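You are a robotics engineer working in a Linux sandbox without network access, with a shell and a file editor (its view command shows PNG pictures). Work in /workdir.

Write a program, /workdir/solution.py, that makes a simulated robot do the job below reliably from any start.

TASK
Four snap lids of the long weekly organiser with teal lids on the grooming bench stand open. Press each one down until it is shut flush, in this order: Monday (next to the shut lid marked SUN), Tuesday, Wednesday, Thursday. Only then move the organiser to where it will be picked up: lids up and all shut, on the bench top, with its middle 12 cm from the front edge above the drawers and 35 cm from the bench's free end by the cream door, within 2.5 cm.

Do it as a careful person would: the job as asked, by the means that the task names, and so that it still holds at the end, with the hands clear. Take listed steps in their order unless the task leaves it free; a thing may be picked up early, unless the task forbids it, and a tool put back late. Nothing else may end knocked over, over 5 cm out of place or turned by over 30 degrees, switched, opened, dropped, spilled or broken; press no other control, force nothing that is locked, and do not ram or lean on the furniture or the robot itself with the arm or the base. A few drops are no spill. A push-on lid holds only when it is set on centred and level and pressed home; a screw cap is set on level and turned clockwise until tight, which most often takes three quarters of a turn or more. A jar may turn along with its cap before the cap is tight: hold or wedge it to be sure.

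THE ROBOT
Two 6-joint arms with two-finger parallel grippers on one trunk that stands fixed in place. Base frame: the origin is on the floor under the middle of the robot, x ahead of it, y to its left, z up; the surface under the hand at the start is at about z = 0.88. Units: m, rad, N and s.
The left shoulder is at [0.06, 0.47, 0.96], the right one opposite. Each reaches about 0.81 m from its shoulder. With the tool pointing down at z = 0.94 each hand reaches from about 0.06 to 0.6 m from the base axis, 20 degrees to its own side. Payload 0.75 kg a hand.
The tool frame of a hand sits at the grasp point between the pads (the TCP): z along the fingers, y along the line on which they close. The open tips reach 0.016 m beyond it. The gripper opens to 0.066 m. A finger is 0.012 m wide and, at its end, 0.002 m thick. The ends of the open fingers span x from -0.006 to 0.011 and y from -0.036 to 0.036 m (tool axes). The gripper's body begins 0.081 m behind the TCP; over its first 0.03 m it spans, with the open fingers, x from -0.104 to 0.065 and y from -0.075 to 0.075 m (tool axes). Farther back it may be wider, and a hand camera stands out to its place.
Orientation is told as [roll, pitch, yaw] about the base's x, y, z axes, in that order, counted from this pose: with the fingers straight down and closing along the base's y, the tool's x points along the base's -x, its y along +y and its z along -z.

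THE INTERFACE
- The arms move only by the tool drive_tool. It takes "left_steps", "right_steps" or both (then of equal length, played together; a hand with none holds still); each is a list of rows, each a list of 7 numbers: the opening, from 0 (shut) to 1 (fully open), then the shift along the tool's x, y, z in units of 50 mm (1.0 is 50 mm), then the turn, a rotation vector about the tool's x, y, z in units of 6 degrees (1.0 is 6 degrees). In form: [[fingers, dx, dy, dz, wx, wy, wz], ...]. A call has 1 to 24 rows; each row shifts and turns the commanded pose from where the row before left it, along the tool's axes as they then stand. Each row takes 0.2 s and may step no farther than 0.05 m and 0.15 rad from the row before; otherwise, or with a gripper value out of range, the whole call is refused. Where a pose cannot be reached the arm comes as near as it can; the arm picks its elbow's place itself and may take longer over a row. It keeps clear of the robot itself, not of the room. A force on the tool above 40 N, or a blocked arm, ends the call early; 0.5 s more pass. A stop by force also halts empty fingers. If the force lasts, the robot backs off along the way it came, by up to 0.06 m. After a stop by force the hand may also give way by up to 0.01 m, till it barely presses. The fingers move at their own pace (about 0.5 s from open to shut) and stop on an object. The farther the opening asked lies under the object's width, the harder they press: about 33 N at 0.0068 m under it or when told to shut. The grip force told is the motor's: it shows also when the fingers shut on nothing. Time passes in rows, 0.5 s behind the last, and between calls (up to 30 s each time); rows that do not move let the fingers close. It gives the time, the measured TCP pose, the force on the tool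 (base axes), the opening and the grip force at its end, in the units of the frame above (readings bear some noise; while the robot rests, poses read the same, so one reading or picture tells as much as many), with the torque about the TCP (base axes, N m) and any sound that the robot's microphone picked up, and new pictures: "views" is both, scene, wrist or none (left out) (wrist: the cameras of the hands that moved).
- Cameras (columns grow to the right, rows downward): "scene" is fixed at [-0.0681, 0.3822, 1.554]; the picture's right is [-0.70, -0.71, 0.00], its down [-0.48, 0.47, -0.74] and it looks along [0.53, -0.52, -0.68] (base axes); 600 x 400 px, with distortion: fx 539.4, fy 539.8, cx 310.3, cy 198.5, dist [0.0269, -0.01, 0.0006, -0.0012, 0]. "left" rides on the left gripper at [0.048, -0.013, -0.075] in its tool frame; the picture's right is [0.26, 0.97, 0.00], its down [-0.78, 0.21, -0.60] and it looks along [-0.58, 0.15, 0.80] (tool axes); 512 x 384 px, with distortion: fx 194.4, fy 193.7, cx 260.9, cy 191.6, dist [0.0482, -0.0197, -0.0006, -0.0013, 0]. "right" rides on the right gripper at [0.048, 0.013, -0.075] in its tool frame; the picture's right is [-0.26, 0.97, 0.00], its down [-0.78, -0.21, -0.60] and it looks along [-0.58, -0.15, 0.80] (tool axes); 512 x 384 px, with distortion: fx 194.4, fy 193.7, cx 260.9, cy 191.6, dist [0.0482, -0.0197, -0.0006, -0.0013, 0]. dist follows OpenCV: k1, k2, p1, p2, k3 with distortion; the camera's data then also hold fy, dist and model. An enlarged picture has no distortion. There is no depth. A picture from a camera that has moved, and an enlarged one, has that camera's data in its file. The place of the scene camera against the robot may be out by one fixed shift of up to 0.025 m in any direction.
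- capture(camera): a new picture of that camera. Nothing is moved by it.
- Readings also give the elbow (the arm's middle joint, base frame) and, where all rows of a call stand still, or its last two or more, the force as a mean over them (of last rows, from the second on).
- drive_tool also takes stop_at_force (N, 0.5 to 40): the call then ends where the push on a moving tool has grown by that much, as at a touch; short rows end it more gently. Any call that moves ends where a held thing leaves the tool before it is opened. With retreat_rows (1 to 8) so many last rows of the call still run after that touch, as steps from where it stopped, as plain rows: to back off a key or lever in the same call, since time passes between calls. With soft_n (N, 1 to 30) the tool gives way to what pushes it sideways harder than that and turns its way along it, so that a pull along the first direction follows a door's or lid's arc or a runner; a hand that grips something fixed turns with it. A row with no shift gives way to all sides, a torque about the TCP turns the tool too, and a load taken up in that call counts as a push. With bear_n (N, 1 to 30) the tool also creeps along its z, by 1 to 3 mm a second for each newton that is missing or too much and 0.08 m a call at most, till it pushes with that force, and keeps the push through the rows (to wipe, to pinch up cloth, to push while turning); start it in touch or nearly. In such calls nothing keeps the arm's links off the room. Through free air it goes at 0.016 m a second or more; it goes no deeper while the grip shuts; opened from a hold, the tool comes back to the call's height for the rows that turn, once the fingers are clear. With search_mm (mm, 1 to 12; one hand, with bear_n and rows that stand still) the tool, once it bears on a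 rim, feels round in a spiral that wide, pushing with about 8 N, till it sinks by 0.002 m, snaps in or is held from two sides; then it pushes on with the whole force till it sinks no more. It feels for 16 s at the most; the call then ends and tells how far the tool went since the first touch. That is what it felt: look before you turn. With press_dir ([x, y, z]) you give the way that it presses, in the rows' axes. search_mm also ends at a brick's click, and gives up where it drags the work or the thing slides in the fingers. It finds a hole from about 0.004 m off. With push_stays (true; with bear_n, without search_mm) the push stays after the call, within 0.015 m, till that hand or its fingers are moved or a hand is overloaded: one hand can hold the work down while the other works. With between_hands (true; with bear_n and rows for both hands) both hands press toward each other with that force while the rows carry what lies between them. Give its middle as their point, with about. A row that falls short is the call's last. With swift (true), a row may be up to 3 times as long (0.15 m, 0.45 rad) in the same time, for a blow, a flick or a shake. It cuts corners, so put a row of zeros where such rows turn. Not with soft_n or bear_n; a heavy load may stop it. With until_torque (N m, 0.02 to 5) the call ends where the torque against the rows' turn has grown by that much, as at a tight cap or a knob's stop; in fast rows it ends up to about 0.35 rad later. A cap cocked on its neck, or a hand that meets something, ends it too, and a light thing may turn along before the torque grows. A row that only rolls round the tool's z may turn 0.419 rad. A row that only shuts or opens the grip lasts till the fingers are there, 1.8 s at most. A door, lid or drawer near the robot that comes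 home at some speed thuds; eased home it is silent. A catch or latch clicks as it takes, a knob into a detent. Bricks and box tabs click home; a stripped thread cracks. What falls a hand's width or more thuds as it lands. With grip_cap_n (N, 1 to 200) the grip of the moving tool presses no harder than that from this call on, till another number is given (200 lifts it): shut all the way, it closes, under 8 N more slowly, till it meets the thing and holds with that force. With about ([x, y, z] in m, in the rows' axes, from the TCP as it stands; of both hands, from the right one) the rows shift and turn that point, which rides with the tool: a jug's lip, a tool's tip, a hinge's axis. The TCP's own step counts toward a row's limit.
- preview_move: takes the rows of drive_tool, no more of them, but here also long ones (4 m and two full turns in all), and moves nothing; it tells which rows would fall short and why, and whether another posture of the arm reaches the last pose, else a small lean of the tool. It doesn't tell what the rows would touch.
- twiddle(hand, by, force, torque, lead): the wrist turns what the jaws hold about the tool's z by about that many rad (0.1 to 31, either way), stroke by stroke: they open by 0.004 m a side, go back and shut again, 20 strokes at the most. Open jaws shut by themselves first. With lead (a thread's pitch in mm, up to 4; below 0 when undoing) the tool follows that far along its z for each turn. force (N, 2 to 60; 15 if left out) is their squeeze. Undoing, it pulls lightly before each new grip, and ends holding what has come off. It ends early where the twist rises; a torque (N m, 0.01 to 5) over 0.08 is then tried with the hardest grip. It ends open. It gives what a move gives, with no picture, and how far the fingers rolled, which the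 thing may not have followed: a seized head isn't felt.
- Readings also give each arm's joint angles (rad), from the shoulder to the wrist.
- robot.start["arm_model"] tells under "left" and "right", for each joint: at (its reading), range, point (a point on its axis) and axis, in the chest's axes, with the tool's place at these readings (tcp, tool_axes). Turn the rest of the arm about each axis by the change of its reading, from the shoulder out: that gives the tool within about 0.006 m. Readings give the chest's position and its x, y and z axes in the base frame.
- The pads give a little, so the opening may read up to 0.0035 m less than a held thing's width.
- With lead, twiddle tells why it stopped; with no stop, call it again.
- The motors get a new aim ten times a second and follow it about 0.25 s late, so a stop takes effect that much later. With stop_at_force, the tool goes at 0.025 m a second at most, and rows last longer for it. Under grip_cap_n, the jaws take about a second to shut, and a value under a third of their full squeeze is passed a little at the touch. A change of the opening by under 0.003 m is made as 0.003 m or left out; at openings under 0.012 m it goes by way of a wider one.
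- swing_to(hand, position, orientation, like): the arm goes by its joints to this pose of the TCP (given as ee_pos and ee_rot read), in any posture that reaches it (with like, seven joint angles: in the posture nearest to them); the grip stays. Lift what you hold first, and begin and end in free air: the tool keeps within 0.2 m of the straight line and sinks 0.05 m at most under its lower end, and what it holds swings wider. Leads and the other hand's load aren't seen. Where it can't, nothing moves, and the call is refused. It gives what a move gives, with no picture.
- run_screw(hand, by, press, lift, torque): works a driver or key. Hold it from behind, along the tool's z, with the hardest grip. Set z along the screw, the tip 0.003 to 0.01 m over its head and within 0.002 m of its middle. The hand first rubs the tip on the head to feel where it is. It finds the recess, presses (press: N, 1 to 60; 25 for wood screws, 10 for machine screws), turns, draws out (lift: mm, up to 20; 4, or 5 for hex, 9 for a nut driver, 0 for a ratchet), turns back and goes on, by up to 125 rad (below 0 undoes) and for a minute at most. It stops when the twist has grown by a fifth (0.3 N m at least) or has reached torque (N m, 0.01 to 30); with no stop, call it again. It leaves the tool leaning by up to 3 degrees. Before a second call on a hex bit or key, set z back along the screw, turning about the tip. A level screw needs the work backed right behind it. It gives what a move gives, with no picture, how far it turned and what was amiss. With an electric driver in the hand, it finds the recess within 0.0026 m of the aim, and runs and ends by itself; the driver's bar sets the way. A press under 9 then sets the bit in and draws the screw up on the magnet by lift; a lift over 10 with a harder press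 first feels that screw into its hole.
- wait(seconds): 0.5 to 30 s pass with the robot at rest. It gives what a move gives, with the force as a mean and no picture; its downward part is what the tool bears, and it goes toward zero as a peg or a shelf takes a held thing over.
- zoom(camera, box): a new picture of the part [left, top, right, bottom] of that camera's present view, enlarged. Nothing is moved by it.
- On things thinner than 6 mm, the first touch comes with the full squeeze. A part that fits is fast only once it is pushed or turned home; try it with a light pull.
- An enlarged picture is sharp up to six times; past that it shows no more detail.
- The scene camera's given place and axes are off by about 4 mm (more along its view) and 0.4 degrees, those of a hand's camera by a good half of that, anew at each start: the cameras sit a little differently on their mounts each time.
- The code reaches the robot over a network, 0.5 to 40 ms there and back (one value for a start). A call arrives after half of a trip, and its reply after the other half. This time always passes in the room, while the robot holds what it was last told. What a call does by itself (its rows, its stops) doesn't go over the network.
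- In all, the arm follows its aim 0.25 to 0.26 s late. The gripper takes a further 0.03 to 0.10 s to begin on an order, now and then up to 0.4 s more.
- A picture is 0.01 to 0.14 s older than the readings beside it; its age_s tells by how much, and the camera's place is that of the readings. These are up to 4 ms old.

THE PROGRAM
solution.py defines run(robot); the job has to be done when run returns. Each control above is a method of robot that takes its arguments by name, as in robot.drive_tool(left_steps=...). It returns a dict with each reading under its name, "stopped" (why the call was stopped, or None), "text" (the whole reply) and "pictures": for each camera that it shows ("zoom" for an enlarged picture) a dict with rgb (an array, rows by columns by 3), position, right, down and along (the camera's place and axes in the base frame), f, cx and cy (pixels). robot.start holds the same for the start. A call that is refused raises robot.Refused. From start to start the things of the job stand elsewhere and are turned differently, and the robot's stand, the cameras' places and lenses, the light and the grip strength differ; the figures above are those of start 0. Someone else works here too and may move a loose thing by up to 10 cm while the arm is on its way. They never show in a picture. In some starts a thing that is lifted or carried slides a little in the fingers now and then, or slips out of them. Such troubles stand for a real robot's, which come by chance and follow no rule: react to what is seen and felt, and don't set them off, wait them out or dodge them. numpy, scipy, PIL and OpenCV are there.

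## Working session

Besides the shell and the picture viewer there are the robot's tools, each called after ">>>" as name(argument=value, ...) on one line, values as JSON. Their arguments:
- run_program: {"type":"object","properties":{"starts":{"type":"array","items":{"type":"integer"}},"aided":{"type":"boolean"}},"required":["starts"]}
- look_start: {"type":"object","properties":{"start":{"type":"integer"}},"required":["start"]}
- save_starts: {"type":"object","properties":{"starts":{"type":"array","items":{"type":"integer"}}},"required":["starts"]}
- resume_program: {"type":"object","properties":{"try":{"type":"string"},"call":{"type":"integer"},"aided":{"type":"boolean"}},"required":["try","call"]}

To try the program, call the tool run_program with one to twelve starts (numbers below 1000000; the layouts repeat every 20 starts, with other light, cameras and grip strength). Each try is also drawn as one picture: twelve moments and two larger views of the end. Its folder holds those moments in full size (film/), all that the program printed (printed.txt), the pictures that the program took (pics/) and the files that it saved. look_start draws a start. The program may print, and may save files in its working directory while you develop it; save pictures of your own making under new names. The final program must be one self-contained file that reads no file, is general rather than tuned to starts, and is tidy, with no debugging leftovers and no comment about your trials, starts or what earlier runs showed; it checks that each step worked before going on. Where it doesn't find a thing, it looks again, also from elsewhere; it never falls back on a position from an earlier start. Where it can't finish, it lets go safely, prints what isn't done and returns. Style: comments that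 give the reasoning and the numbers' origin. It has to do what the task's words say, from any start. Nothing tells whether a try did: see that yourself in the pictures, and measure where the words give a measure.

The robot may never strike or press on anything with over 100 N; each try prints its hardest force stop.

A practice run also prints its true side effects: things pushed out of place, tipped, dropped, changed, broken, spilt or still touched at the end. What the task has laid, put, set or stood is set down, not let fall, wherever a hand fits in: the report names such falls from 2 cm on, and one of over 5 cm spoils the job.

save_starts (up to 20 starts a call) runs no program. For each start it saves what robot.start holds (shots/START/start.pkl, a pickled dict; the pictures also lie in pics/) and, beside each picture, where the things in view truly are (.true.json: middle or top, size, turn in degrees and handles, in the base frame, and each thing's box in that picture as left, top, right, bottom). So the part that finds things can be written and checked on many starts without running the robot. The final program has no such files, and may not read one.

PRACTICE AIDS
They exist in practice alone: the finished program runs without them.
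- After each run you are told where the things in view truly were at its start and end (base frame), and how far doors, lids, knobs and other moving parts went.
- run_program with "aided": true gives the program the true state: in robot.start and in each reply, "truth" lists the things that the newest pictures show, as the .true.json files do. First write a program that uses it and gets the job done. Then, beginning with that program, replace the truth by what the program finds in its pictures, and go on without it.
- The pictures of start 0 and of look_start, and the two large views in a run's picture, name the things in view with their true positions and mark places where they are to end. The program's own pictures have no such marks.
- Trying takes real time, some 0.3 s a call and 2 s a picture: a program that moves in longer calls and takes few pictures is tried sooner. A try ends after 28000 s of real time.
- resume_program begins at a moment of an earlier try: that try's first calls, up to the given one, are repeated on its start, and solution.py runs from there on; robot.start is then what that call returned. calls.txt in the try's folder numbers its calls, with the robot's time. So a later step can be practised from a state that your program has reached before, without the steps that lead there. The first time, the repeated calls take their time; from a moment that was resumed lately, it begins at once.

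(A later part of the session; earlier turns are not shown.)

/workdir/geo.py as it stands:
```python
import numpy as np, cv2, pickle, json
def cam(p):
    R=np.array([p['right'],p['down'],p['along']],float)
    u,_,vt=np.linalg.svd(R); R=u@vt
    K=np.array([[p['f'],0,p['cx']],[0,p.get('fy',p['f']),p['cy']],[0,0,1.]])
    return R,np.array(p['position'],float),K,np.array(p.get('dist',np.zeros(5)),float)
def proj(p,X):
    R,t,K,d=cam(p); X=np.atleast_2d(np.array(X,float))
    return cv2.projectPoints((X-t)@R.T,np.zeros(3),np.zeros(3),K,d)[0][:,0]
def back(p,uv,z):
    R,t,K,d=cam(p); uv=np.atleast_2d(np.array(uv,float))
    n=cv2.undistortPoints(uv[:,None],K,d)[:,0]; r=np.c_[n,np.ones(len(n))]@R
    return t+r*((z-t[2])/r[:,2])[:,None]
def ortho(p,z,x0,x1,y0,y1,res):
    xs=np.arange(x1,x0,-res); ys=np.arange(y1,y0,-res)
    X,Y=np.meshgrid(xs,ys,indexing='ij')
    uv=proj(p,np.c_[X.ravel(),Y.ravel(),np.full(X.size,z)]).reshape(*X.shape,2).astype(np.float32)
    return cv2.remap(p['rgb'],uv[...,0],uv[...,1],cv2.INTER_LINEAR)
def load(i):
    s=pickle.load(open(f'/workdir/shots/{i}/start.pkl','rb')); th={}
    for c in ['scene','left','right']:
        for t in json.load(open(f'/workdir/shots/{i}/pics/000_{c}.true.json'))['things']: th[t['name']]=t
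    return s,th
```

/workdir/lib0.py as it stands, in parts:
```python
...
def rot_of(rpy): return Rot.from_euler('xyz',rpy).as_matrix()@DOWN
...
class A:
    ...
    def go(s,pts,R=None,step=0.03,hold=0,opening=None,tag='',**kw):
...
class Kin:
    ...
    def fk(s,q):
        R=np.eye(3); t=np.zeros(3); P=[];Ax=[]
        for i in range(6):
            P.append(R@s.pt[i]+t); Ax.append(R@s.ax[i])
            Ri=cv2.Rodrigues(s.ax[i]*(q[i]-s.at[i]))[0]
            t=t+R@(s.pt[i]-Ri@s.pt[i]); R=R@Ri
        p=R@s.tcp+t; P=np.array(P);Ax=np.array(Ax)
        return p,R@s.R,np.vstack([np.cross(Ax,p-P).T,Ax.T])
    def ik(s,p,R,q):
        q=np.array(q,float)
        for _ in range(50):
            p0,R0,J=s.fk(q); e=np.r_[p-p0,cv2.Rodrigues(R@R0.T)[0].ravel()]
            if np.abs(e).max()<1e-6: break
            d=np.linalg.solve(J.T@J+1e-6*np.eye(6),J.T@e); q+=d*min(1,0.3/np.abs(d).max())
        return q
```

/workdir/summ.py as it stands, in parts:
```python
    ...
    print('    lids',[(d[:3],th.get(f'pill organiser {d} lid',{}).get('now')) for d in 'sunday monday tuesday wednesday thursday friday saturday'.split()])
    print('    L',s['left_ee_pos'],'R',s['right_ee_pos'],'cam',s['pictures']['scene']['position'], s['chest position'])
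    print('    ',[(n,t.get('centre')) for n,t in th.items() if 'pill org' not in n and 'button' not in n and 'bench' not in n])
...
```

```bash
cd /workdir; cat > an1.py <<'E'
from lib0 import *
import sys
LOG=pickle.load(open(sys.argv[1]+'/log.pkl','rb'))
st=LOG[0][1]; np.set_printoptions(linewidth=200,suppress=True)
prev=None
for e in LOG[2:]:
    if len(e)<5: continue
    tag,r,side,p,R=e
    K=Kin(st['arm_model'][side]); q=np.array(r[side+'_joint angles'])[[0,1,3,4,5,6]]
    pm=np.array(r[side+'_ee_pos']); Rm=rot_of(r[side+'_ee_rot'])
    qm=K.ik(pm,Rm,q); qc=K.ik(p,R,q)
    J=K.fk(q)[2]; tau=J.T@np.r_[r[side+'_contact_force'],r[side+'_moment']]
    print(f'{tag:12s}',((K.fk(q)[0]-pm)*1e3).round(1),'dqc',((qc-prev)*1e3).round(0) if prev is not None else '', 'qm-qc',((qm-qc)*1e3).round(0),'tau',tau.round(1), ((pm-p)*1e3).round(0))
    prev=qc
E
python3 an1.py runs/004_start9
```

```text
look         [0.4 0.2 0.3] dqc  qm-qc [-0. -3. -3. -7. 19.  3.] tau [-0.2  1.2  4.8 -0.1  3.4  0. ] [-2. -3.  2.]
s[0, 0, -1]  [ 0.5 -0.1  0.5] dqc [ -0.  -0.  17.   0. -17.  -1.] qm-qc [  0.  -4. -14.  -7.  13.   3.] tau [-0.  -2.1 -2.   0.1 -0.4  0. ] [ 1. -1.  6.]
s[0, 0, -1]  [ 0.  -0.2 -0. ] dqc [ -0.   0.  16.   0. -17.  -1.] qm-qc [ -0.  -2. -16.  -7.  17.   3.] tau [-0.7 -2.5 -2.7 -0.2 -0.7  0.1] [ 1. -1.  6.]
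s[0, 0, -1]  [ 0.5 -0.   0.5] dqc [ -0.   1.  16.   0. -16.  -1.] qm-qc [  0.  -4. -13.  -7.  13.   3.] tau [-0.1 -2.5 -2.6  0.  -0.6  0. ] [ 1. -1.  6.]
s[0, 0, -1]  [ 0.  -0.6 -0.6] dqc [ -0.   1.  16.   0. -16.  -1.] qm-qc [  0.  -3. -14.  -7.  13.   4.] tau [ 0.  -2.9 -2.7  0.  -0.5  0. ] [ 1. -1.  6.]
s[0, 0, -1]  [ 0.2 -0.4  0. ] dqc [ -0.   1.  15.   0. -16.  -1.] qm-qc [  0.  -2. -15.  -7.  13.   4.] tau [-0.1 -2.8 -2.5 -0.1 -0.5 -0. ] [ 1. -1.  6.]
s[0, 0, -1]  [ 0.2 -0.3 -0.1] dqc [ -0.   1.  15.   0. -16.  -1.] qm-qc [ -0.  -2. -14.  -8.  12.   4.] tau [-0.2 -2.8 -2.5 -0.1 -0.4  0. ] [ 1. -1.  6.]
s[-1, 0, 0]  [ 0.  -0.4 -0.2] dqc [  8. -13.  18.  -3.  -5.   9.] qm-qc [ -1.  11. -15.  -6.   9.  -1.] tau [-0.5 -2.3 -3.3 -0.1 -1.2  0. ] [ 3.  0. -1.]
s[-1, 0, 0]  [0.3 0.2 0.2] dqc [  8. -13.  17.  -3.  -5.   9.] qm-qc [ -2.  24. -17.  -6.  12.  -4.] tau [-0.8 -0.8 -4.1 -0.2 -2.4 -0. ] [ 4.  1. -6.]
s[-1, 0, 0]  [ 0.3  0.3 -0. ] dqc [  8. -12.  17.  -3.  -5.   9.] qm-qc [ -2.  36. -13.  -5.  10.  -4.] tau [-0.3 -0.5 -5.5 -0.  -3.5 -0. ] [  4.   1. -13.]
s[-1, 0, 0]  [-0.3  0.2 -0. ] dqc [  8. -12.  17.  -3.  -4.   9.] qm-qc [ -4.  37. -17.  -5.  11.  -6.] tau [-0.3  0.2 -4.7  0.  -3.2  0. ] [  5.   1. -12.]
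s[-1, 0, 0]  [ 0.  -0.2 -0.8] dqc [  9. -12.  16.  -3.  -4.   9.] qm-qc [ -4.  36. -14.  -5.   9.  -6.] tau [-0.2 -0.4 -5.1  0.  -3.3  0. ] [  5.   1. -12.]
s[-1, 0, 0]  [-0.1 -0.2 -0.4] dqc [  9. -12.  16.  -3.  -4.  10.] qm-qc [ -3.  35. -13.  -7.   8.  -5.] tau [-0.6 -0.8 -5.4 -0.2 -3.3  0. ] [  4.   1. -12.]
s[0, 0, 1]   [-0.3  0.3 -0.4] dqc [  0.  -2. -14.  -0.  16.   0.] qm-qc [-2. 32.  1. -6.  1. -5.] tau [-0.6  2.9  1.1 -0.2 -0.7 -0. ] [  3.  -0. -15.]
s[0, 0, 1]   [-0.2 -0.1 -0.7] dqc [  0.  -1. -15.  -0.  16.   0.] qm-qc [-1. 31.  5. -7.  0. -3.] tau [-0.3  3.4  2.6 -0.   0.1  0. ] [  2.  -1. -16.]
s[0, 0, 1]   [0.1 0.4 0.6] dqc [  0.  -1. -15.  -0.  16.   0.] qm-qc [-1. 30.  6. -7.  0. -3.] tau [-0.7  3.6  2.9 -0.2  0.3  0.1] [  2.  -1. -16.]
s[0, 0, 1]   [0.3 0.1 0. ] dqc [  0.  -1. -15.  -0.  16.   0.] qm-qc [-0. 30.  7. -7. -0. -2.] tau [ 0.3  3.4  2.6  0.2  0.2 -0. ] [  2.  -0. -16.]
s[0, 0, 1]   [ 0.3  0.2 -0.6] dqc [  0.  -1. -16.  -0.  16.   0.] qm-qc [-0. 30.  8. -7. -1. -3.] tau [-0.1  3.1  2.3  0.   0.1 -0. ] [  2.  -0. -17.]
s[0, 0, 1]   [-0.  -0.1  0.1] dqc [  0.  -0. -16.  -0.  17.   0.] qm-qc [-1. 30.  8. -6. -3. -3.] tau [-0.   3.6  2.5  0.1  0.   0. ] [  2.   0. -16.]
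s[1, 0, 0]   [ 0.3 -0.6  0.1] dqc [ -9.  12. -16.   3.   4.  -9.] qm-qc [ 4. 18.  4. -9.  1.  1.] tau [ 0.9  2.8  3.7  0.2  1.3 -0. ] [  0.   1. -10.]
s[1, 0, 0]   [0.3 0.1 0.5] dqc [ -9.  13. -17.   3.   4.  -9.] qm-qc [  5.   5.   4. -11.   2.   3.] tau [ 0.   2.4  4.8 -0.1  2.3  0. ] [-1. -0. -4.]
s[1, 0, 0]   [-0.3  0.  -0.2] dqc [ -8.  13. -17.   3.   4.  -9.] qm-qc [  5.  -3.   4. -10.   3.   5.] tau [ 0.3  1.7  5.3  0.   3.  -0. ] [-1. -1. -0.]
s[1, 0, 0]   [-0.1  0.  -0.3] dqc [ -8.  13. -17.   3.   5.  -9.] qm-qc [  7.  -4.   7. -12.   2.   5.] tau [ 0.6  1.9  5.5  0.1  3.2 -0. ] [-2. -1. -1.]
s[1, 0, 0]   [-0.2  0.2 -0.5] dqc [ -8.  13. -18.   3.   5.  -9.] qm-qc [  7.  -6.   9. -10.   0.   5.] tau [ 0.3  1.3  5.3 -0.   3.3 -0. ] [-3. -1. -1.]
s[1, 0, 0]   [ 0.  -0.1 -0.9] dqc [ -8.  13. -18.   3.   5.  -8.] qm-qc [ 7. -6. 10. -9.  1.  4.] tau [0.6 1.8 5.5 0.1 3.3 0. ] [-3. -0. -1.]
s[0, 0, -1]  [-0.   0.3 -0.6] dqc [ -0.  -0.  17.   0. -17.  -1.] qm-qc [  7.  -4.  -6. -10.   9.   6.] tau [-0.  -2.3 -2.1 -0.1 -0.4  0. ] [-2.  0.  3.]
s[0, 0, -1]  [-0.2 -0.  -0.8] dqc [ -0.   0.  16.   0. -17.  -1.] qm-qc [  7.  -2. -11. -10.   9.   6.] tau [ 0.2 -2.6 -2.5  0.1 -0.5  0. ] [-1.  1.  4.]
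s[0, 0, -1]  [-0.3  0.4 -0.4] dqc [ -0.   1.  16.   0. -16.  -1.] qm-qc [  6.  -3. -11. -10.  10.   6.] tau [ 0.5 -2.7 -2.6  0.2 -0.5  0. ] [-1.  1.  5.]
s[0, 0, -1]  [-0.3  0.2 -0.2] dqc [ -0.   1.  16.   0. -16.  -1.] qm-qc [  6.  -2. -12. -10.  10.   6.] tau [ 0.5 -2.5 -2.6  0.2 -0.6  0. ] [-1.  1.  4.]
s[0, 0, -1]  [-0.2  0.3 -0.1] dqc [ -0.   1.  15.   0. -16.  -1.] qm-qc [  6.  -3. -11. -10.  10.   6.] tau [ 0.9 -2.7 -2.5  0.3 -0.4 -0. ] [-1.  1.  5.]
s[0, 0, -1]  [-0.1  0.2  0.1] dqc [ -0.   1.  15.   0. -16.  -1.] qm-qc [  6.  -1. -15. -11.  13.   7.] tau [-0.2 -3.1 -2.8 -0.1 -0.6 -0. ] [-0.  1.  5.]
s[0, 1, 0]   [ 0.2 -0.3  0.5] dqc [  9.  11. -16.  -3.   4.  10.] qm-qc [-2. -3.  4. -6.  5. -5.] tau [-0.6  1.4  4.5 -0.2  2.8  0. ] [-0. -3. -0.]
s[0, 1, 0]   [-0.1 -0.5 -0.4] dqc [  9.  11. -16.  -3.   4.  10.] qm-qc [-2. -1.  1. -4.  4. -5.] tau [-0.1  2.3  5.8 -0.   3.2  0. ] [ 0. -2. -0.]
s[0, 1, 0]   [ 0.6 -0.5 -0.5] dqc [  9.  12. -16.  -3.   5.  10.] qm-qc [-2. -2.  3. -5.  3. -3.] tau [-0.   1.4  5.2  0.1  3.1  0. ] [ 0. -2. -0.]
s[0, 1, 0]   [-0.2  0.5  0.1] dqc [  9.  12. -17.  -3.   5.  10.] qm-qc [-4. -4.  5. -4.  3. -5.] tau [-0.9  1.6  5.4 -0.3  3.2  0. ] [ 0. -3. -0.]
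s[0, 1, 0]   [ 0.  -0.1 -0.1] dqc [  9.  12. -17.  -3.   5.   9.] qm-qc [-4.  1. -1. -5.  5. -7.] tau [-0.5  1.9  5.7 -0.1  3.3  0. ] [ 2. -3. -1.]
s[0, 1, 0]   [ 0.5 -0.3 -0.5] dqc [  8.  12. -18.  -3.   5.   9.] qm-qc [-1. -2.  4. -7.  1. -4.] tau [ 0.1  1.7  5.5  0.1  3.3 -0. ] [ 0. -2. -1.]
s[0, -1, 0]  [-0.2  0.1 -0.4] dqc [ -8. -12.  18.   3.  -5.  -9.] qm-qc [  4.  11. -14.  -9.   7.   2.] tau [ 0.7 -1.7 -2.9  0.2 -1.5  0. ] [ 2.  2. -1.]
s[0, -1, 0]  [ 0.3  0.  -0. ] dqc [ -9. -12.  17.   3.  -5.  -9.] qm-qc [  5.  24. -13. -11.  11.   3.] tau [ 0.7 -1.2 -4.7  0.2 -2.8  0. ] [ 1.  2. -8.]
s[0, -1, 0]  [-0.2  0.2 -0.4] dqc [ -9. -12.  17.   3.  -5. -10.] qm-qc [  5.  35. -13.  -9.   9.   3.] tau [ 0.7 -0.5 -5.3  0.2 -3.6 -0. ] [  2.   3. -13.]
s[0, -1, 0]  [ 0.4 -0.3  0.1] dqc [ -9. -12.  16.   3.  -5. -10.] qm-qc [  6.  35. -12. -10.   8.   5.] tau [ 0.5 -0.8 -5.7  0.1 -3.7 -0. ] [  2.   3. -14.]
s[0, -1, 0]  [-0.7  0.6 -0.1] dqc [ -9. -11.  16.   3.  -4. -10.] qm-qc [  5.  36. -12. -10.   8.   3.] tau [ 0.3 -0.5 -5.1  0.1 -3.4  0. ] [  2.   3. -13.]
s[0, -1, 0]  [ 0.5 -0.1 -0.2] dqc [ -9. -11.  16.   3.  -4. -10.] qm-qc [  5.  34. -11.  -9.   7.   4.] tau [ 0.4 -0.5 -5.2  0.1 -3.4  0. ] [  2.   3. -13.]
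s[-1, 0, 0]  [-0.1  0.1  0. ] dqc [  8. -13.  18.  -3.  -5.   9.] qm-qc [ -2.  35. -14.  -6.   9.  -4.] tau [-0.4 -0.2 -5.1 -0.1 -3.5 -0. ] [  4.   1. -12.]
s[-1, 0, 0]  [-0.   0.2  0.6] dqc [  8. -13.  17.  -3.  -5.   9.] qm-qc [-1. 31. -7. -4.  6. -4.] tau [-0.3 -0.4 -5.1 -0.  -3.4 -0. ] [  3.   1. -12.]
s[-1, 0, 0]  [-0.1  0.2 -0.3] dqc [  8. -12.  17.  -3.  -5.   9.] qm-qc [ -2.  33. -11.  -5.   8.  -4.] tau [-0.1 -0.5 -5.2  0.1 -3.4  0. ] [  4.   1. -12.]
s[-1, 0, 0]  [ 0.1 -0.2 -0.1] dqc [  8. -12.  17.  -3.  -4.   9.] qm-qc [ -1.  34. -12.  -6.   9.  -1.] tau [-0.3 -0.  -4.8 -0.  -3.3  0. ] [  4.   1. -12.]
s[-1, 0, 0]  [-0.2 -0.3  0.3] dqc [  9. -12.  16.  -3.  -4.   9.] qm-qc [ -2.  34. -12.  -5.   8.  -4.] tau [-0.6 -0.1 -4.9 -0.1 -3.2  0. ] [  4.   1. -12.]
s[-1, 0, 0]  [-0.1  0.2 -0.2] dqc [  9. -12.  16.  -3.  -4.  10.] qm-qc [-2. 32. -8. -6.  6. -4.] tau [-0.5 -0.5 -5.  -0.2 -3.1 -0.1] [  3.   1. -12.]
s[0, 0, -1]  [-0.2  0.3  0.7] dqc [ -0.   2.  14.   0. -16.  -0.] qm-qc [ -2.  30. -15.  -7.  12.  -4.] tau [-0.4 -0.6 -4.8 -0.1 -2.9 -0. ] [ 4.  1. -9.]
s[0, 0, -1]  [-0.1  0.2  0.3] dqc [ -0.   2.  14.   0. -16.  -0.] qm-qc [ -2.  27. -15.  -6.  13.  -5.] tau [-0.  -0.9 -4.8  0.1 -2.8  0. ] [ 3.  0. -8.]
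s[0, 0, -1]  [-0.1  0.1  0.1] dqc [ -0.   3.  14.   0. -16.  -0.] qm-qc [ -1.  24. -13.  -8.  10.  -1.] tau [-0.8 -1.1 -4.5 -0.2 -2.4 -0. ] [ 3.  0. -7.]
s[0, 0, -1]  [0.1 0.  0.2] dqc [ -0.   3.  13.   0. -16.  -0.] qm-qc [ -1.  22. -13.  -7.  11.  -2.] tau [-0.8 -0.7 -4.  -0.2 -2.3  0. ] [ 3.  0. -6.]
s[0, 0, -1]  [-0.   0.1  0. ] dqc [ -0.   3.  13.   0. -16.  -0.] qm-qc [ -1.  18. -12.  -8.  11.  -2.] tau [-0.1 -1.3 -4.  -0.  -2.   0. ] [ 3. -0. -5.]
s[0, 0, -1]  [ 0.  -0.  -0.4] dqc [ -0.   3.  13.   0. -16.  -0.] qm-qc [ -1.  14. -12.  -9.  10.  -0.] tau [-0.2 -1.5 -3.6 -0.  -1.6 -0. ] [ 3.  0. -2.]
hold         [0.4 0.3 0.1] dqc [-0. -0.  0. -0.  0. -0.] qm-qc [ -1.  13. -11.  -8.   8.  -3.] tau [-0.4 -1.5 -3.4 -0.  -1.5  0.1] [ 2. -0. -3.]
slow         [-0.3 -0.2  0.1] dqc [ -66.   82. -247.   23.  167.  -68.] qm-qc [  6.  -1.  -0. -10.   4.   4.] tau [ 0.6  1.5  5.3  0.1  3.2 -0. ] [-1.  0.  0.]
slow         [-0.1  0.2  0.1] dqc [  -0.   15.  113.    3. -128.   -6.] qm-qc [  3.  -4. -11.  -9.  11.   1.] tau [ 0.6 -2.8 -2.5  0.2 -0.5 -0. ] [0. 0. 5.]
slow         [0.1 0.1 0.3] dqc [ 66. -97. 134. -26. -39.  74.] qm-qc [-1. 27. -5. -7.  7. -3.] tau [-0.2 -0.2 -4.9  0.  -3.   0. ] [  2.  -1. -11.]
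fast         [ 0.   0.2 -0.5] dqc [ -66.   82. -247.   23.  167.  -68.] qm-qc [  6. -11.  17. -10.  -3.   4.] tau [ 0.4  1.1  5.  -0.1  3.1 -0.1] [-3. -2. -1.]
fast         [-0.2 -0.6 -0.2] dqc [  -0.   15.  113.    3. -128.   -6.] qm-qc [  4.  -9.  -2. -11.   8.   5.] tau [ 0.4 -2.3 -2.2  0.1 -0.4 -0. ] [-1. -1.  4.]
fast         [-0.1 -0.3 -0.7] dqc [ 66. -97. 134. -26. -39.  74.] qm-qc [-2. 30. -7. -6.  5. -3.] tau [-0.4  0.  -4.9 -0.1 -3.1 -0. ] [  2.   0. -12.]
hold         [0.2 0.  0.6] dqc [-0.  0. -0.  0.  0. -0.] qm-qc [ 1. 27. -2. -9.  3. -1.] tau [-0.6  0.1 -3.7 -0.1 -2.4  0. ] [  1.  -0. -12.]
```

```bash
cd /workdir; cat > exp3.py <<'E'
def run(robot):
    L=A(robot,'left'); R=A(robot,'right')
    LOG.append(('start',robot.start))
    R.go([0.25,-0.35,1.1],tag='park')
    sc=robot.start['pictures']['scene']; C=np.array(sc['position'])
    P=np.array([0.45,-0.02,1.1]); v=(P-C)/np.linalg.norm(P-C)
    z=np.array([1,-0.4,0.]); z-=v*(z@v); z/=np.linalg.norm(z)
    w=np.cross(z,v)
    Rc=np.array([sc['right'],sc['down'],sc['along']]); X=Rc@(P-0.04*z-C); u=sc['f']*X[:2]/X[2]+[sc['cx'],sc['cy']]
    box=[int(u[0]-100),int(u[1]-100),int(u[0]+100),int(u[1]+100)]
    for x,y in ((v,w),(w,-v),(-v,-w)):
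        L.go(P,np.c_[x,y,z],opening=0,hold=2,tag='pose')
        LOG.append(('zoom',robot.zoom(camera='scene',box=box),L.last))
    pickle.dump(LOG,open('log.pkl','wb'))
E
cat lib0.py exp3.py > solution.py
```

```text
(no output)
```

>>> run_program(starts=[8], aided=true)

```text
start 8: the program ran to its end; ended at 13 s after 7 calls; force stops 0; side effects: none; picture: runs/005_start8/film.png
truly, at the start (base frame, m): pill organiser monday lid middle [0.439, 0.032, 0.928], turned to 75.0 degrees (shut 0.0, open 120.0); pill organiser tuesday lid middle [0.439, 0.0, 0.928], turned to 75.0 degrees (shut 0.0, open 120.0); pill organiser wednesday lid middle [0.439, -0.032, 0.928], turned to 75.0 degrees (shut 0.0, open 120.0); pill organiser thursday lid middle [0.439, -0.064, 0.928], turned to 75.0 degrees (shut 0.0, open 120.0); pill organiser middle [0.422, -0.032, 0.891], turned -90.0 degrees; pill organiser saturday lid middle [0.419, -0.128, 0.904], turned to -0.0 degrees (shut 0.0, open 120.0); pill organiser friday lid middle [0.419, -0.096, 0.904], turned to -0.0 degrees (shut 0.0, open 120.0); pill organiser sunday lid middle [0.419, 0.064, 0.904], turned to -0.0 degrees (shut 0.0, open 120.0); battery tester test button middle [0.556, -0.252, 0.899], slid to -0.0 (shut 0.0, open 0.003); electric toothbrush button middle [0.603, -0.116, 0.978], slid to -0.0 (shut 0.0, open 0.003); toothbrush head middle [0.616, -0.116, 1.073], turned -90.0 degrees; battery tester middle [0.58, -0.23, 0.894], turned -90.0 degrees; night guard middle [0.555, -0.03, 0.886], turned -160.0 degrees; electric toothbrush middle [0.62, -0.116, 0.966], turned -90.0 degrees; tester bay spring middle [0.604, -0.205, 0.904], slid to -0.0 (shut 0.0, open 0.003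); dental drawer middle [0.445, -0.155, 0.752], slid to 0.0 (shut 0.0, open 0.39)
truly, at the end (base frame, m): pill organiser monday lid middle [0.439, 0.032, 0.928], turned to 75.0 degrees (shut 0.0, open 120.0); pill organiser tuesday lid middle [0.439, 0.0, 0.928], turned to 75.0 degrees (shut 0.0, open 120.0); pill organiser wednesday lid middle [0.439, -0.032, 0.928], turned to 75.0 degrees (shut 0.0, open 120.0); pill organiser thursday lid middle [0.439, -0.064, 0.928], turned to 75.0 degrees (shut 0.0, open 120.0); pill organiser middle [0.422, -0.032, 0.891], turned -90.0 degrees; toothbrush head middle [0.616, -0.116, 1.073], turned -90.0 degrees; pill organiser friday lid middle [0.419, -0.096, 0.904], turned to -0.0 degrees (shut 0.0, open 120.0); pill organiser sunday lid middle [0.419, 0.064, 0.904], turned to -0.0 degrees (shut 0.0, open 120.0); electric toothbrush button middle [0.603, -0.116, 0.978], slid to -0.0 (shut 0.0, open 0.003); pill organiser saturday lid middle [0.419, -0.128, 0.904], turned to -0.0 degrees (shut 0.0, open 120.0); night guard middle [0.555, -0.03, 0.886], turned -160.0 degrees; electric toothbrush middle [0.62, -0.116, 0.966], turned -90.0 degrees; tester bay spring middle [0.604, -0.205, 0.904], slid to -0.0 (shut 0.0, open 0.003); battery tester test button middle [0.556, -0.252, 0.899], slid to -0.0 (shut 0.0, open 0.003); battery tester middle [0.58, -0.23, 0.894], turned -90.0 degrees; green aa cell middle [0.55, -0.358, 0.887], turned -178.0 degrees
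truly, parts that move: pill organiser monday lid turns from 0 (shut) to 120 (open) degrees: 75 at the start, 75 to 75 on the way, 75 at the end; pill organiser tuesday lid turns from 0 (shut) to 120 (open) degrees: 75 at the start, 75 to 75 on the way, 75 at the end; pill organiser wednesday lid turns from 0 (shut) to 120 (open) degrees: 75 at the start, 75 to 75 on the way, 75 at the end; pill organiser thursday lid turns from 0 (shut) to 120 (open) degrees: 75 at the start, 75 to 75 on the way, 75 at the end; pill organiser saturday lid turns from 0 (shut) to 120 (open) degrees: -0 at the start, -0 to -0 on the way, -0 at the end; pill organiser friday lid turns from 0 (shut) to 120 (open) degrees: -0 at the start, -0 to -0 on the way, -0 at the end; pill organiser sunday lid turns from 0 (shut) to 120 (open) degrees: -0 at the start, -0 to -0 on the way, -0 at the end; battery tester test button slides from 0 (shut) to 3 (open) mm: -0 at the start, -0 to -0 on the way, -0 at the end
park t 1.9 cmd [ 0.25 -0.35  1.1 ] err [ 3.8  3.3 -1.4] rot [-0.1 -0.2  0.1] F [9.5, 6.7, 6.4] op 0.0661 None [] 
pose t 5.7 cmd [ 0.45 -0.02  1.1 ] err [-1.7 -0.1  0.2] rot [ 0.2  0.5 -0.2] F [-8.5, 16.9, 0.9] op 0.0 None [] 
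pose t 9.2 cmd [ 0.45 -0.02  1.1 ] err [-0.9  0.2  2.4] rot [ 0.  -0.  -0.1] F [-5.5, 14.6, 1.0] op 0.0 None [] 
pose t 12.7 cmd [ 0.45 -0.02  1.1 ] err [-0.8  0.   2.5] rot [-0.5  0.1 -0.2] F [-0.7, -0.4, 2.5] op 0.0 None []
```

```bash
cd /workdir; cat > an2.py <<'E'
from lib0 import *
from geo import *
from PIL import Image
LOG=pickle.load(open('runs/005_start8/log.pkl','rb'))
o=[]
for e in LOG:
    if e[0]!='zoom': continue
    p=e[1]['pictures']['zoom']; r=e[2]; P=np.array(r['left_ee_pos']); R=rot_of(r['left_ee_rot'])
    v=np.array(p['along']); k=0 if abs(R[:,1]@v)>0.6 else 1
    a=np.arange(-0.08,0.08,0.0003); b=np.arange(-0.12,0.04,0.0003)
    Aa,B=np.meshgrid(a,b); X=P+Aa.reshape(-1,1)*R[:,k]+B.reshape(-1,1)*R[:,2]
    uv=proj(p,X).reshape(*Aa.shape,2).astype(np.float32)
    im=cv2.remap(p['rgb'],uv[...,0],uv[...,1],cv2.INTER_LINEAR); im=(255*(im/255)**0.55).astype(np.uint8)
    for t in np.arange(-0.08,0.08,0.01): im[::3,min(int((t+0.08)/0.0003),533)]=(255,0,0) if abs(t)>1e-6 else (0,255,0)
    for t in np.arange(-0.12,0.04,0.01): im[min(int((t+0.12)/0.0003),533),::3]=(255,0,0) if abs(t)>1e-6 else (0,255,0)
    cv2.putText(im,'xy'[k],(5,20),0,0.8,(255,255,0),2); o.append(im)
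Image.fromarray(np.hstack(o)).save('/tmp/o.png')
E
python3 an2.py
```

```text
(no output)
```

View /tmp/o.png

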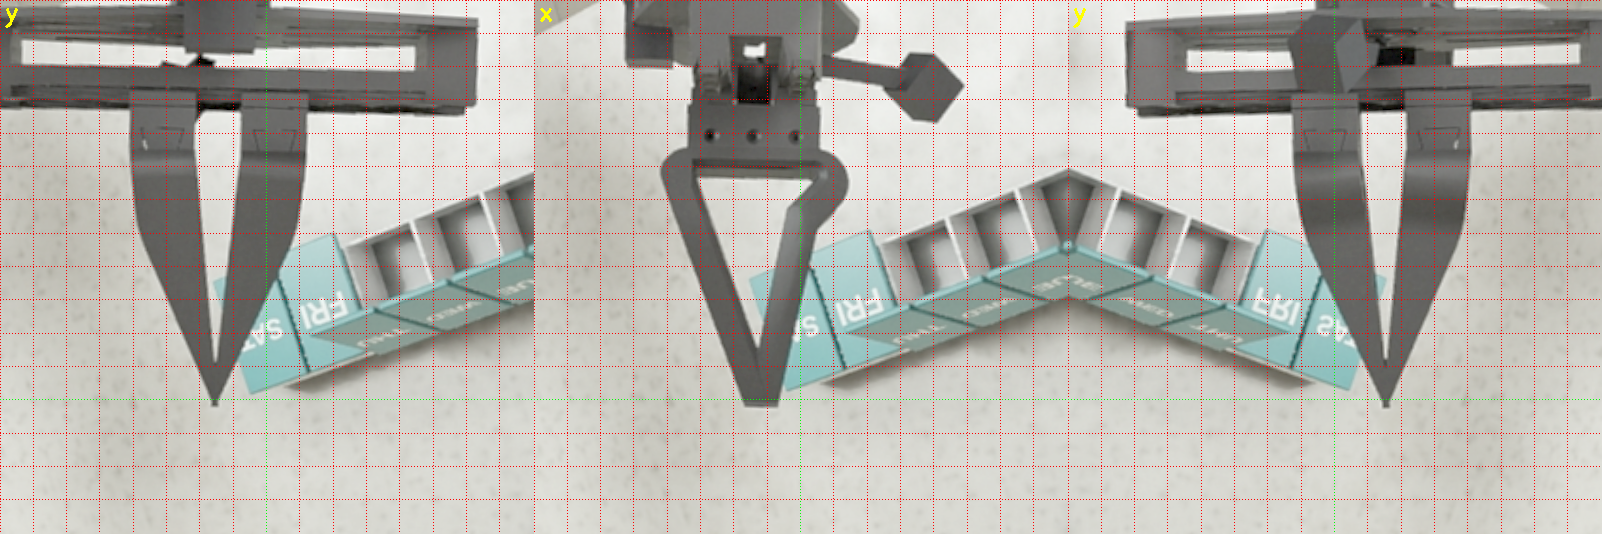

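```bash
cd /workdir; cat > lib1.py <<'E'
import numpy as np, cv2, pickle
from scipy.spatial.transform import Rotation as Rot
np.set_printoptions(linewidth=200,suppress=True)
DOWN=np.diag([-1.,1,-1])
TIP=np.array([0.0035,0,0.016])
def turn(v): return cv2.Rodrigues(np.asarray(v,float))[0]
def rotvec(R): return Rot.from_matrix(R).as_rotvec()
def rot_of(rpy): return Rot.from_euler('xyz',rpy).as_matrix()@DOWN
def rpy_of(R): return Rot.from_matrix(R@DOWN).as_euler('xyz')
LOG=[]
class Arm:
    K=[0,1,3,4,5,6]
    def __init__(s,robot,side):
        s.robot=robot; s.side=side; m=robot.start['arm_model'][side]; k=s.K
        s.at=np.array(m['at'])[k]; s.rng=np.array(m['range'])[k]; ch=np.array(robot.start['chest position'])
        s.pt=np.array(m['point'])[k]+ch; s.ax=np.array(m['axis'])[k]; s.ax/=np.linalg.norm(s.ax,axis=1)[:,None]
        s.tcp=np.array(m['tcp'])+ch; u,_,vt=np.linalg.svd(np.array(m['tool_axes']).T); s.R0=u@vt
        s.read(robot.start); s.aim=s.q.copy(); s.opening=1.0
        s.lead=np.array([[0,-0.012,0.003,0,0,0],[0.003,0.014,0.007,0.002,0.003,0.003]]).T
        s.cov=np.array([np.diag([b,b/2])**2 for b in (0.005,0.012,0.008,0.008,0.008,0.005)])
    def fk(s,q):
        R=np.eye(3); t=np.zeros(3); P=[];Ax=[]
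        for i in range(6):
            P.append(R@s.pt[i]+t); Ax.append(R@s.ax[i])
            Ri=turn(s.ax[i]*(q[i]-s.at[i]))
            t=t+R@(s.pt[i]-Ri@s.pt[i]); R=R@Ri
        p=R@s.tcp+t; P=np.array(P);Ax=np.array(Ax)
        return p,R@s.R0,np.vstack([np.cross(Ax,p-P).T,Ax.T])
    def ik(s,p,R,q):
        q=np.array(q,float)
        for _ in range(50):
            p0,R0,J=s.fk(q); e=np.r_[p-p0,rotvec(R@R0.T)]
            if np.abs(e).max()<1e-6: break
            d=np.linalg.solve(J.T@J+1e-6*np.eye(6),J.T@e); q+=d*min(1,0.3/np.abs(d).max())
        return q
    def read(s,r):
        s.last=r; s.p=np.array(r[s.side+'_ee_pos']); s.R=rot_of(r[s.side+'_ee_rot'])
        s.q=s.ik(s.p,s.R,np.array(r[s.side+'_joint angles'])[s.K]); s.tip=s.p+s.R@TIP
        s.F=np.array(r[s.side+'_contact_force'])
    def send(s,aims,tag='',**kw):
        rows=[]; p,R,_=s.fk(s.aim)
        for a in aims:
            n=1
            p1,R1,_=s.fk(a); n=int(max(1,np.ceil(np.linalg.norm(p1-p)/0.045),np.ceil(np.linalg.norm(rotvec(R.T@R1))/0.14)))
            d=(p1-p)/n; w=rotvec(R.T@R1)/n
            for i in range(n):
                rows.append([float(v) for v in (s.opening,*(R.T@d/0.05),*(w/np.radians(6)))]); R=R@turn(w)
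            p=p1
        s.aim=np.array(aims[-1]); extra=[]
        while rows:
            k=dict(kw)
            if len(rows)>24: k.pop('views',None)
            s.read(s.robot.drive_tool(**{s.side+'_steps':rows[:24]},**k)); rows=rows[24:]
            extra+=[l for l in s.last['text'].split('\n') if not l.startswith(('left_','right_','chest','time_s','left joints','right joints','pictures'))]
        s.extra=extra
        LOG.append((tag,s.last,s.side,s.aim.copy(),s.q.copy()))
    def move(s,tips,R=None,step=0.02,learn=True,tag='',**kw):
        R=s.R if R is None else R
        tips=np.atleast_2d(tips); q=s.q.copy(); at=s.q.copy(); aim=s.aim.copy(); way=np.zeros(6); aims=[]
        p=s.tip; R0=s.R
        for tip in tips:
            w=rotvec(R0.T@R); n=int(max(1,np.ceil(np.linalg.norm(tip-p)/step),np.ceil(np.linalg.norm(w)/0.1)))
            for f in np.arange(1,n+1)/n:
                Rf=R0@turn(w*f); q=s.ik(p+(tip-p)*f-Rf@TIP,Rf,q)
                go=np.abs(q-at)>0.002
                way[go]=np.sign(q-at)[go]; at[go]=q[go]
                aim[go]=(q+s.lead[:,0]+way*s.lead[:,1])[go]; aims.append(aim.copy())
            p=tip; R0=R
        s.send(aims,tag,**kw)
        if learn:
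            for j in np.flatnonzero(way):
                h=np.array([1,way[j]]); P=s.cov[j]+np.diag([0.002,0.0005])**2
                g=P@h/(h@P@h+0.002**2); s.lead[j]+=g*(s.aim[j]-s.q[j]-h@s.lead[j]); s.cov[j]=P-np.outer(g,h@P)
        print(f'{tag:8s}',s.last['time_s'],'err',((s.tip-tips[-1])*1e3).round(1),'rot',np.degrees(rotvec(s.R@R.T)).round(1),'F',s.F,s.last['stopped'] or '',s.extra or '',lids(s.last) if kw.get('views') else '')
def truth(r): return {x['name']:x for x in r.get('truth') or []}
def lids(r):
    t=truth(r); o=t.get('pill organiser')
    return (o and (o['centre'],o['yaw'],o['tilt'])),[t.get(f'pill organiser {d} lid',{}).get('now') for d in 'sunday monday tuesday wednesday thursday friday saturday'.split()]
E
cat > exp4.py <<'E'
def run(robot):
    LOG.append(('start',robot.start))
    c=np.array(truth(robot.start)['pill organiser']['centre'])
    arms={s:Arm(robot,s) for s in ('left','right')}
    side='left' if c[1]>-0.016 else 'right'; a=arms[side]; o=arms['right' if side=='left' else 'left']
    o.move([0.28,0.45 if o.side=='left' else -0.45,1.1],DOWN,step=0.04,tag='park')
    R=rot_of([0,-np.radians(30),0]); a.opening=0
    for i in range(4):
        piv=c+[0.0225,0.064-0.032*i,0.012]
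        P=lambda u,h: piv+[-u,0,h]
        a.move(P(0.045,0.085),R,step=0.03,tag='look')
        a.move(P(0.045,0.085),R,tag='look',views='both' if i==0 else 'wrist')
        a.move(P(-0.022,0.07),R,tag='over')
        a.move(P(-0.022,0.036),R,step=0.01,tag='behind',views='wrist' if i==0 else 'none')
        arc=[P(0.036*np.cos(t),0.036*np.sin(t)+0.002) for t in np.radians([90,75,60,45])]
        a.move(arc,R,step=0.008,tag='arc1',views='wrist')
        arc=[P(0.036*np.cos(t),0.036*np.sin(t)+0.002) for t in np.radians([30,20])]
        a.move(arc,R,step=0.008,tag='arc2')
        a.move(P(0.036,0.002),R,step=0.005,tag='arc3',learn=False,views='wrist')
        q0=a.aim.copy(); p0,R0,_=a.fk(q0); t0=a.tip.copy()
        for k in range(1,14):
            a.send([a.ik(p0-[0,0,0.004*k],R0,q0)],'press',views='wrist' if i==0 else 'none')
            print('press',k*4,((a.tip-P(0.036,0.002))*1e3).round(1),np.degrees(rotvec(a.R@R.T)).round(1),a.F,a.last['stopped'],a.extra,lids(a.last))
            if 'click' in str(a.extra) or a.last['stopped']: break
        a.move(a.tip+[0,0,0.04],R,tag='up',views='wrist')
    a.move(c+[-0.03,0,0.1],R,tag='look',views='both')
    print(a.lead*1e3)
    pickle.dump(LOG,open('log.pkl','wb'))
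E
cat lib1.py exp4.py > solution.py
```

```text
(no output)
```

>>> run_program(starts=[9], aided=true)

```text
start 9: the program ran to its end; ended at 51 s after 40 calls; force stops 0; side effects: none; picture: runs/006_start9/film.png
truly, at the start (base frame, m): pill organiser monday lid middle [0.443, -0.11, 0.928], turned to 75.0 degrees (shut 0.0, open 120.0); pill organiser tuesday lid middle [0.443, -0.142, 0.928], turned to 75.0 degrees (shut 0.0, open 120.0); pill organiser wednesday lid middle [0.443, -0.174, 0.928], turned to 75.0 degrees (shut 0.0, open 120.0); pill organiser thursday lid middle [0.443, -0.206, 0.928], turned to 75.0 degrees (shut 0.0, open 120.0); pill organiser middle [0.426, -0.174, 0.891], turned -90.0 degrees; pill organiser sunday lid middle [0.423, -0.078, 0.904], turned to -0.0 degrees (shut 0.0, open 120.0); pill organiser saturday lid middle [0.423, -0.27, 0.904], turned to -0.0 degrees (shut 0.0, open 120.0); pill organiser friday lid middle [0.423, -0.238, 0.904], turned to -0.0 degrees (shut 0.0, open 120.0); green aa cell middle [0.55, -0.408, 0.887], turned -178.0 degrees; white aa cell middle [0.55, -0.434, 0.887], turned 179.0 degrees; white aa cell middle [0.55, -0.382, 0.887], turned -175.0 degrees; green aa cell middle [0.55, -0.46, 0.887], turned 176.0 degrees; battery tester test button middle [0.556, -0.302, 0.899], slid to -0.0 (shut 0.0, open 0.003); toothbrush head middle [0.616, -0.206, 1.073], turned -90.0 degrees; night guard middle [0.555, -0.12, 0.886], turned -160.0 degrees; yellow wax tablet middle [0.55, -0.59, 0.886], turned 180.0 degrees
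truly, at the end (base frame, m): pill organiser monday lid middle [0.425, -0.107, 0.904], turned to -0.0 degrees (shut 0.0, open 120.0); pill organiser tuesday lid middle [0.425, -0.139, 0.904], turned to -0.0 degrees (shut 0.0, open 120.0); pill organiser wednesday lid middle [0.426, -0.171, 0.904], turned to -0.0 degrees (shut 0.0, open 120.0); pill organiser thursday lid middle [0.426, -0.203, 0.904], turned to -0.0 degrees (shut 0.0, open 120.0); pill organiser middle [0.429, -0.171, 0.891], turned -89.0 degrees; pill organiser friday lid middle [0.427, -0.235, 0.904], turned to -0.0 degrees (shut 0.0, open 120.0); pill organiser saturday lid middle [0.427, -0.267, 0.904], turned to -0.0 degrees (shut 0.0, open 120.0); pill organiser sunday lid middle [0.424, -0.075, 0.904], turned to -0.0 degrees (shut 0.0, open 120.0); night guard middle [0.555, -0.12, 0.886], turned -160.0 degrees; electric toothbrush button middle [0.603, -0.206, 0.978], slid to -0.0 (shut 0.0, open 0.003); battery tester test button middle [0.556, -0.302, 0.899], slid to -0.0 (shut 0.0, open 0.003); electric toothbrush middle [0.62, -0.206, 0.966], turned -90.0 degrees; toothbrush head middle [0.616, -0.206, 1.073], turned -90.0 degrees; battery tester middle [0.58, -0.28, 0.894], turned -90.0 degrees; tester bay spring middle [0.604, -0.255, 0.904], slid to -0.0 (shut 0.0, open 0.003); dental drawer middle [0.445, -0.205, 0.752], slid to 0.0 (shut 0.0, open 0.39)
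truly, parts that move: pill organiser monday lid turns from 0 (shut) to 120 (open) degrees: 75 at the start, -0 to 75 on the way, -0 at the end; pill organiser tuesday lid turns from 0 (shut) to 120 (open) degrees: 75 at the start, -0 to 75 on the way, -0 at the end; pill organiser wednesday lid turns from 0 (shut) to 120 (open) degrees: 75 at the start, -0 to 75 on the way, -0 at the end; pill organiser thursday lid turns from 0 (shut) to 120 (open) degrees: 75 at the start, -0 to 75 on the way, -0 at the end; pill organiser sunday lid turns from 0 (shut) to 120 (open) degrees: -0 at the start, -0 to -0 on the way, -0 at the end; pill organiser saturday lid turns from 0 (shut) to 120 (open) degrees: -0 at the start, -0 to -0 on the way, -0 at the end; pill organiser friday lid turns from 0 (shut) to 120 (open) degrees: -0 at the start, -0 to -0 on the way, -0 at the end; battery tester test button slides from 0 (shut) to 3 (open) mm: -0 at the start, -0 to -0 on the way, -0 at the end
ind   31.6 err [ 0.2  0.4 -0.1] rot [ 0.  -0.2  0.2] F [1.4 2.6 6.2]   (([0.427, -0.172, 0.891], -89.0, 0), [-0.0, -0.0, -0.0, 75.0, 75.0, -0.0, -0.0])
arc1     33.9 err [ 0.1  1.6 -0.5] rot [-0.2 -0.3  0.2] F [11.1 12.4 -0.3]   (([0.427, -0.172, 0.891], -89.0, 0), [-0.0, -0.0, -0.0, 34.7, 75.0, -0.0, -0.0])
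arc2     35.0 err [-0.4 -1.  -0.8] rot [ 0.3  0.1 -0.3] F [2.5 0.6 7.1]   
arc3     36.1 err [2.6 0.  6.2] rot [ 0.1 -0.6  0.1] F [ 1.   0.4 11.3]   (([0.428, -0.171, 0.891], -89.0, 0), [0.0, 0.0, 0.0, 3.3, 75.0, 0.0, 0.0])
press 4 [3.5 0.8 4.3] [ 0.2 -0.9  0.3] [ 2.   0.4 14.3] None [] (([0.429, -0.171, 0.891], -89.0, 0), [-0.0, -0.0, -0.0, 1.1, 75.0, -0.0, -0.0])
press 8 [4.4 1.7 3.3] [ 0.4 -1.2  0.4] [-0.1  1.1 18.5] None ['heard: click'] (([0.43, -0.17, 0.891], -89.0, 0), [-0.0, -0.0, -0.0, -0.0, 75.0, -0.0, -0.0])
up       38.9 err [-0.9 -0.4  0.5] rot [-0.3 -0.1  0.1] F [ 0.7 -0.1 -8.7]   (([0.428, -0.171, 0.891], -89.0, 0), [-0.0, -0.0, -0.0, -0.0, 75.0, -0.0, -0.0])
look     39.9 err [-3.   0.4  1.8] rot [-0.1  0.1 -0.1] F [ 9.6 11.1  1.2]   
look     40.6 err [-0.6  0.8 -1.8] rot [ 0.1 -0.   0.3] F [-0.6  1.5  5.3]   (([0.428, -0.171, 0.891], -89.0, 0), [-0.0, -0.0, -0.0, -0.0, 75.0, -0.0, -0.0])
over     41.9 err [ 1.3 -1.6 -0.7] rot [-0.1  0.5  0.2] F [-11.9  -8.5  -1.7]   
behind   43.2 err [ 0.4  0.2 -0. ] rot [ 0.1  0.3 -0.1] F [1.9 1.4 6.1]   (([0.428, -0.171, 0.891], -89.0, 0), [-0.0, -0.0, -0.0, -0.0, 75.0, -0.0, -0.0])
arc1     45.6 err [ 0.4  0.4 -0.1] rot [-0.1 -0.5 -0.1] F [12.6 11.1 -0.8]   (([0.428, -0.171, 0.891], -89.0, 0), [-0.0, -0.0, -0.0, -0.0, 33.9, -0.0, -0.0])
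arc2     46.7 err [ 0.5  0.  -0.7] rot [0.  0.2 0. ] F [1.4 0.9 6.5]   
arc3     47.8 err [2.9 0.1 4.8] rot [ 0.2 -0.6  0.1] F [ 3.2  1.7 12.5]   (([0.429, -0.17, 0.891], -89.0, 0), [-0.0, -0.0, -0.0, -0.0, 1.9, -0.0, -0.0])
press 4 [3.  0.4 3.5] [ 0.3 -0.8  0.2] [ 1.4  1.1 14.8] None ['heard: click'] (([0.429, -0.17, 0.891], -89.0, 0), [-0.0, -0.0, -0.0, -0.0, -0.0, -0.0, -0.0])
up       49.7 err [-0.2 -1.6  0.9] rot [ 0.1 -0.3  0.3] F [ 0.1  1.3 -8.8]   (([0.429, -0.171, 0.891], -89.0, 0), [-0.0, -0.0, -0.0, -0.0, -0.0, -0.0, -0.0])
look     50.8 err [-0.1 -0.2 -0.6] rot [-0.1  0.2  0.1] F [ -7.5 -11.5  -4.4]   (([0.429, -0.171, 0.891], -89.0, 0), [-0.0, -0.0, -0.0, -0.0, -0.0, -0.0, -0.0])
[[ -1.43276642   3.27589556]
 [-10.0317443   16.45861193]
 [ -0.51145846   9.67989088]
 [  6.27342518   3.16710623]
 [ -2.89919468   6.36286373]
 [  1.07575539   2.93574541]]
```

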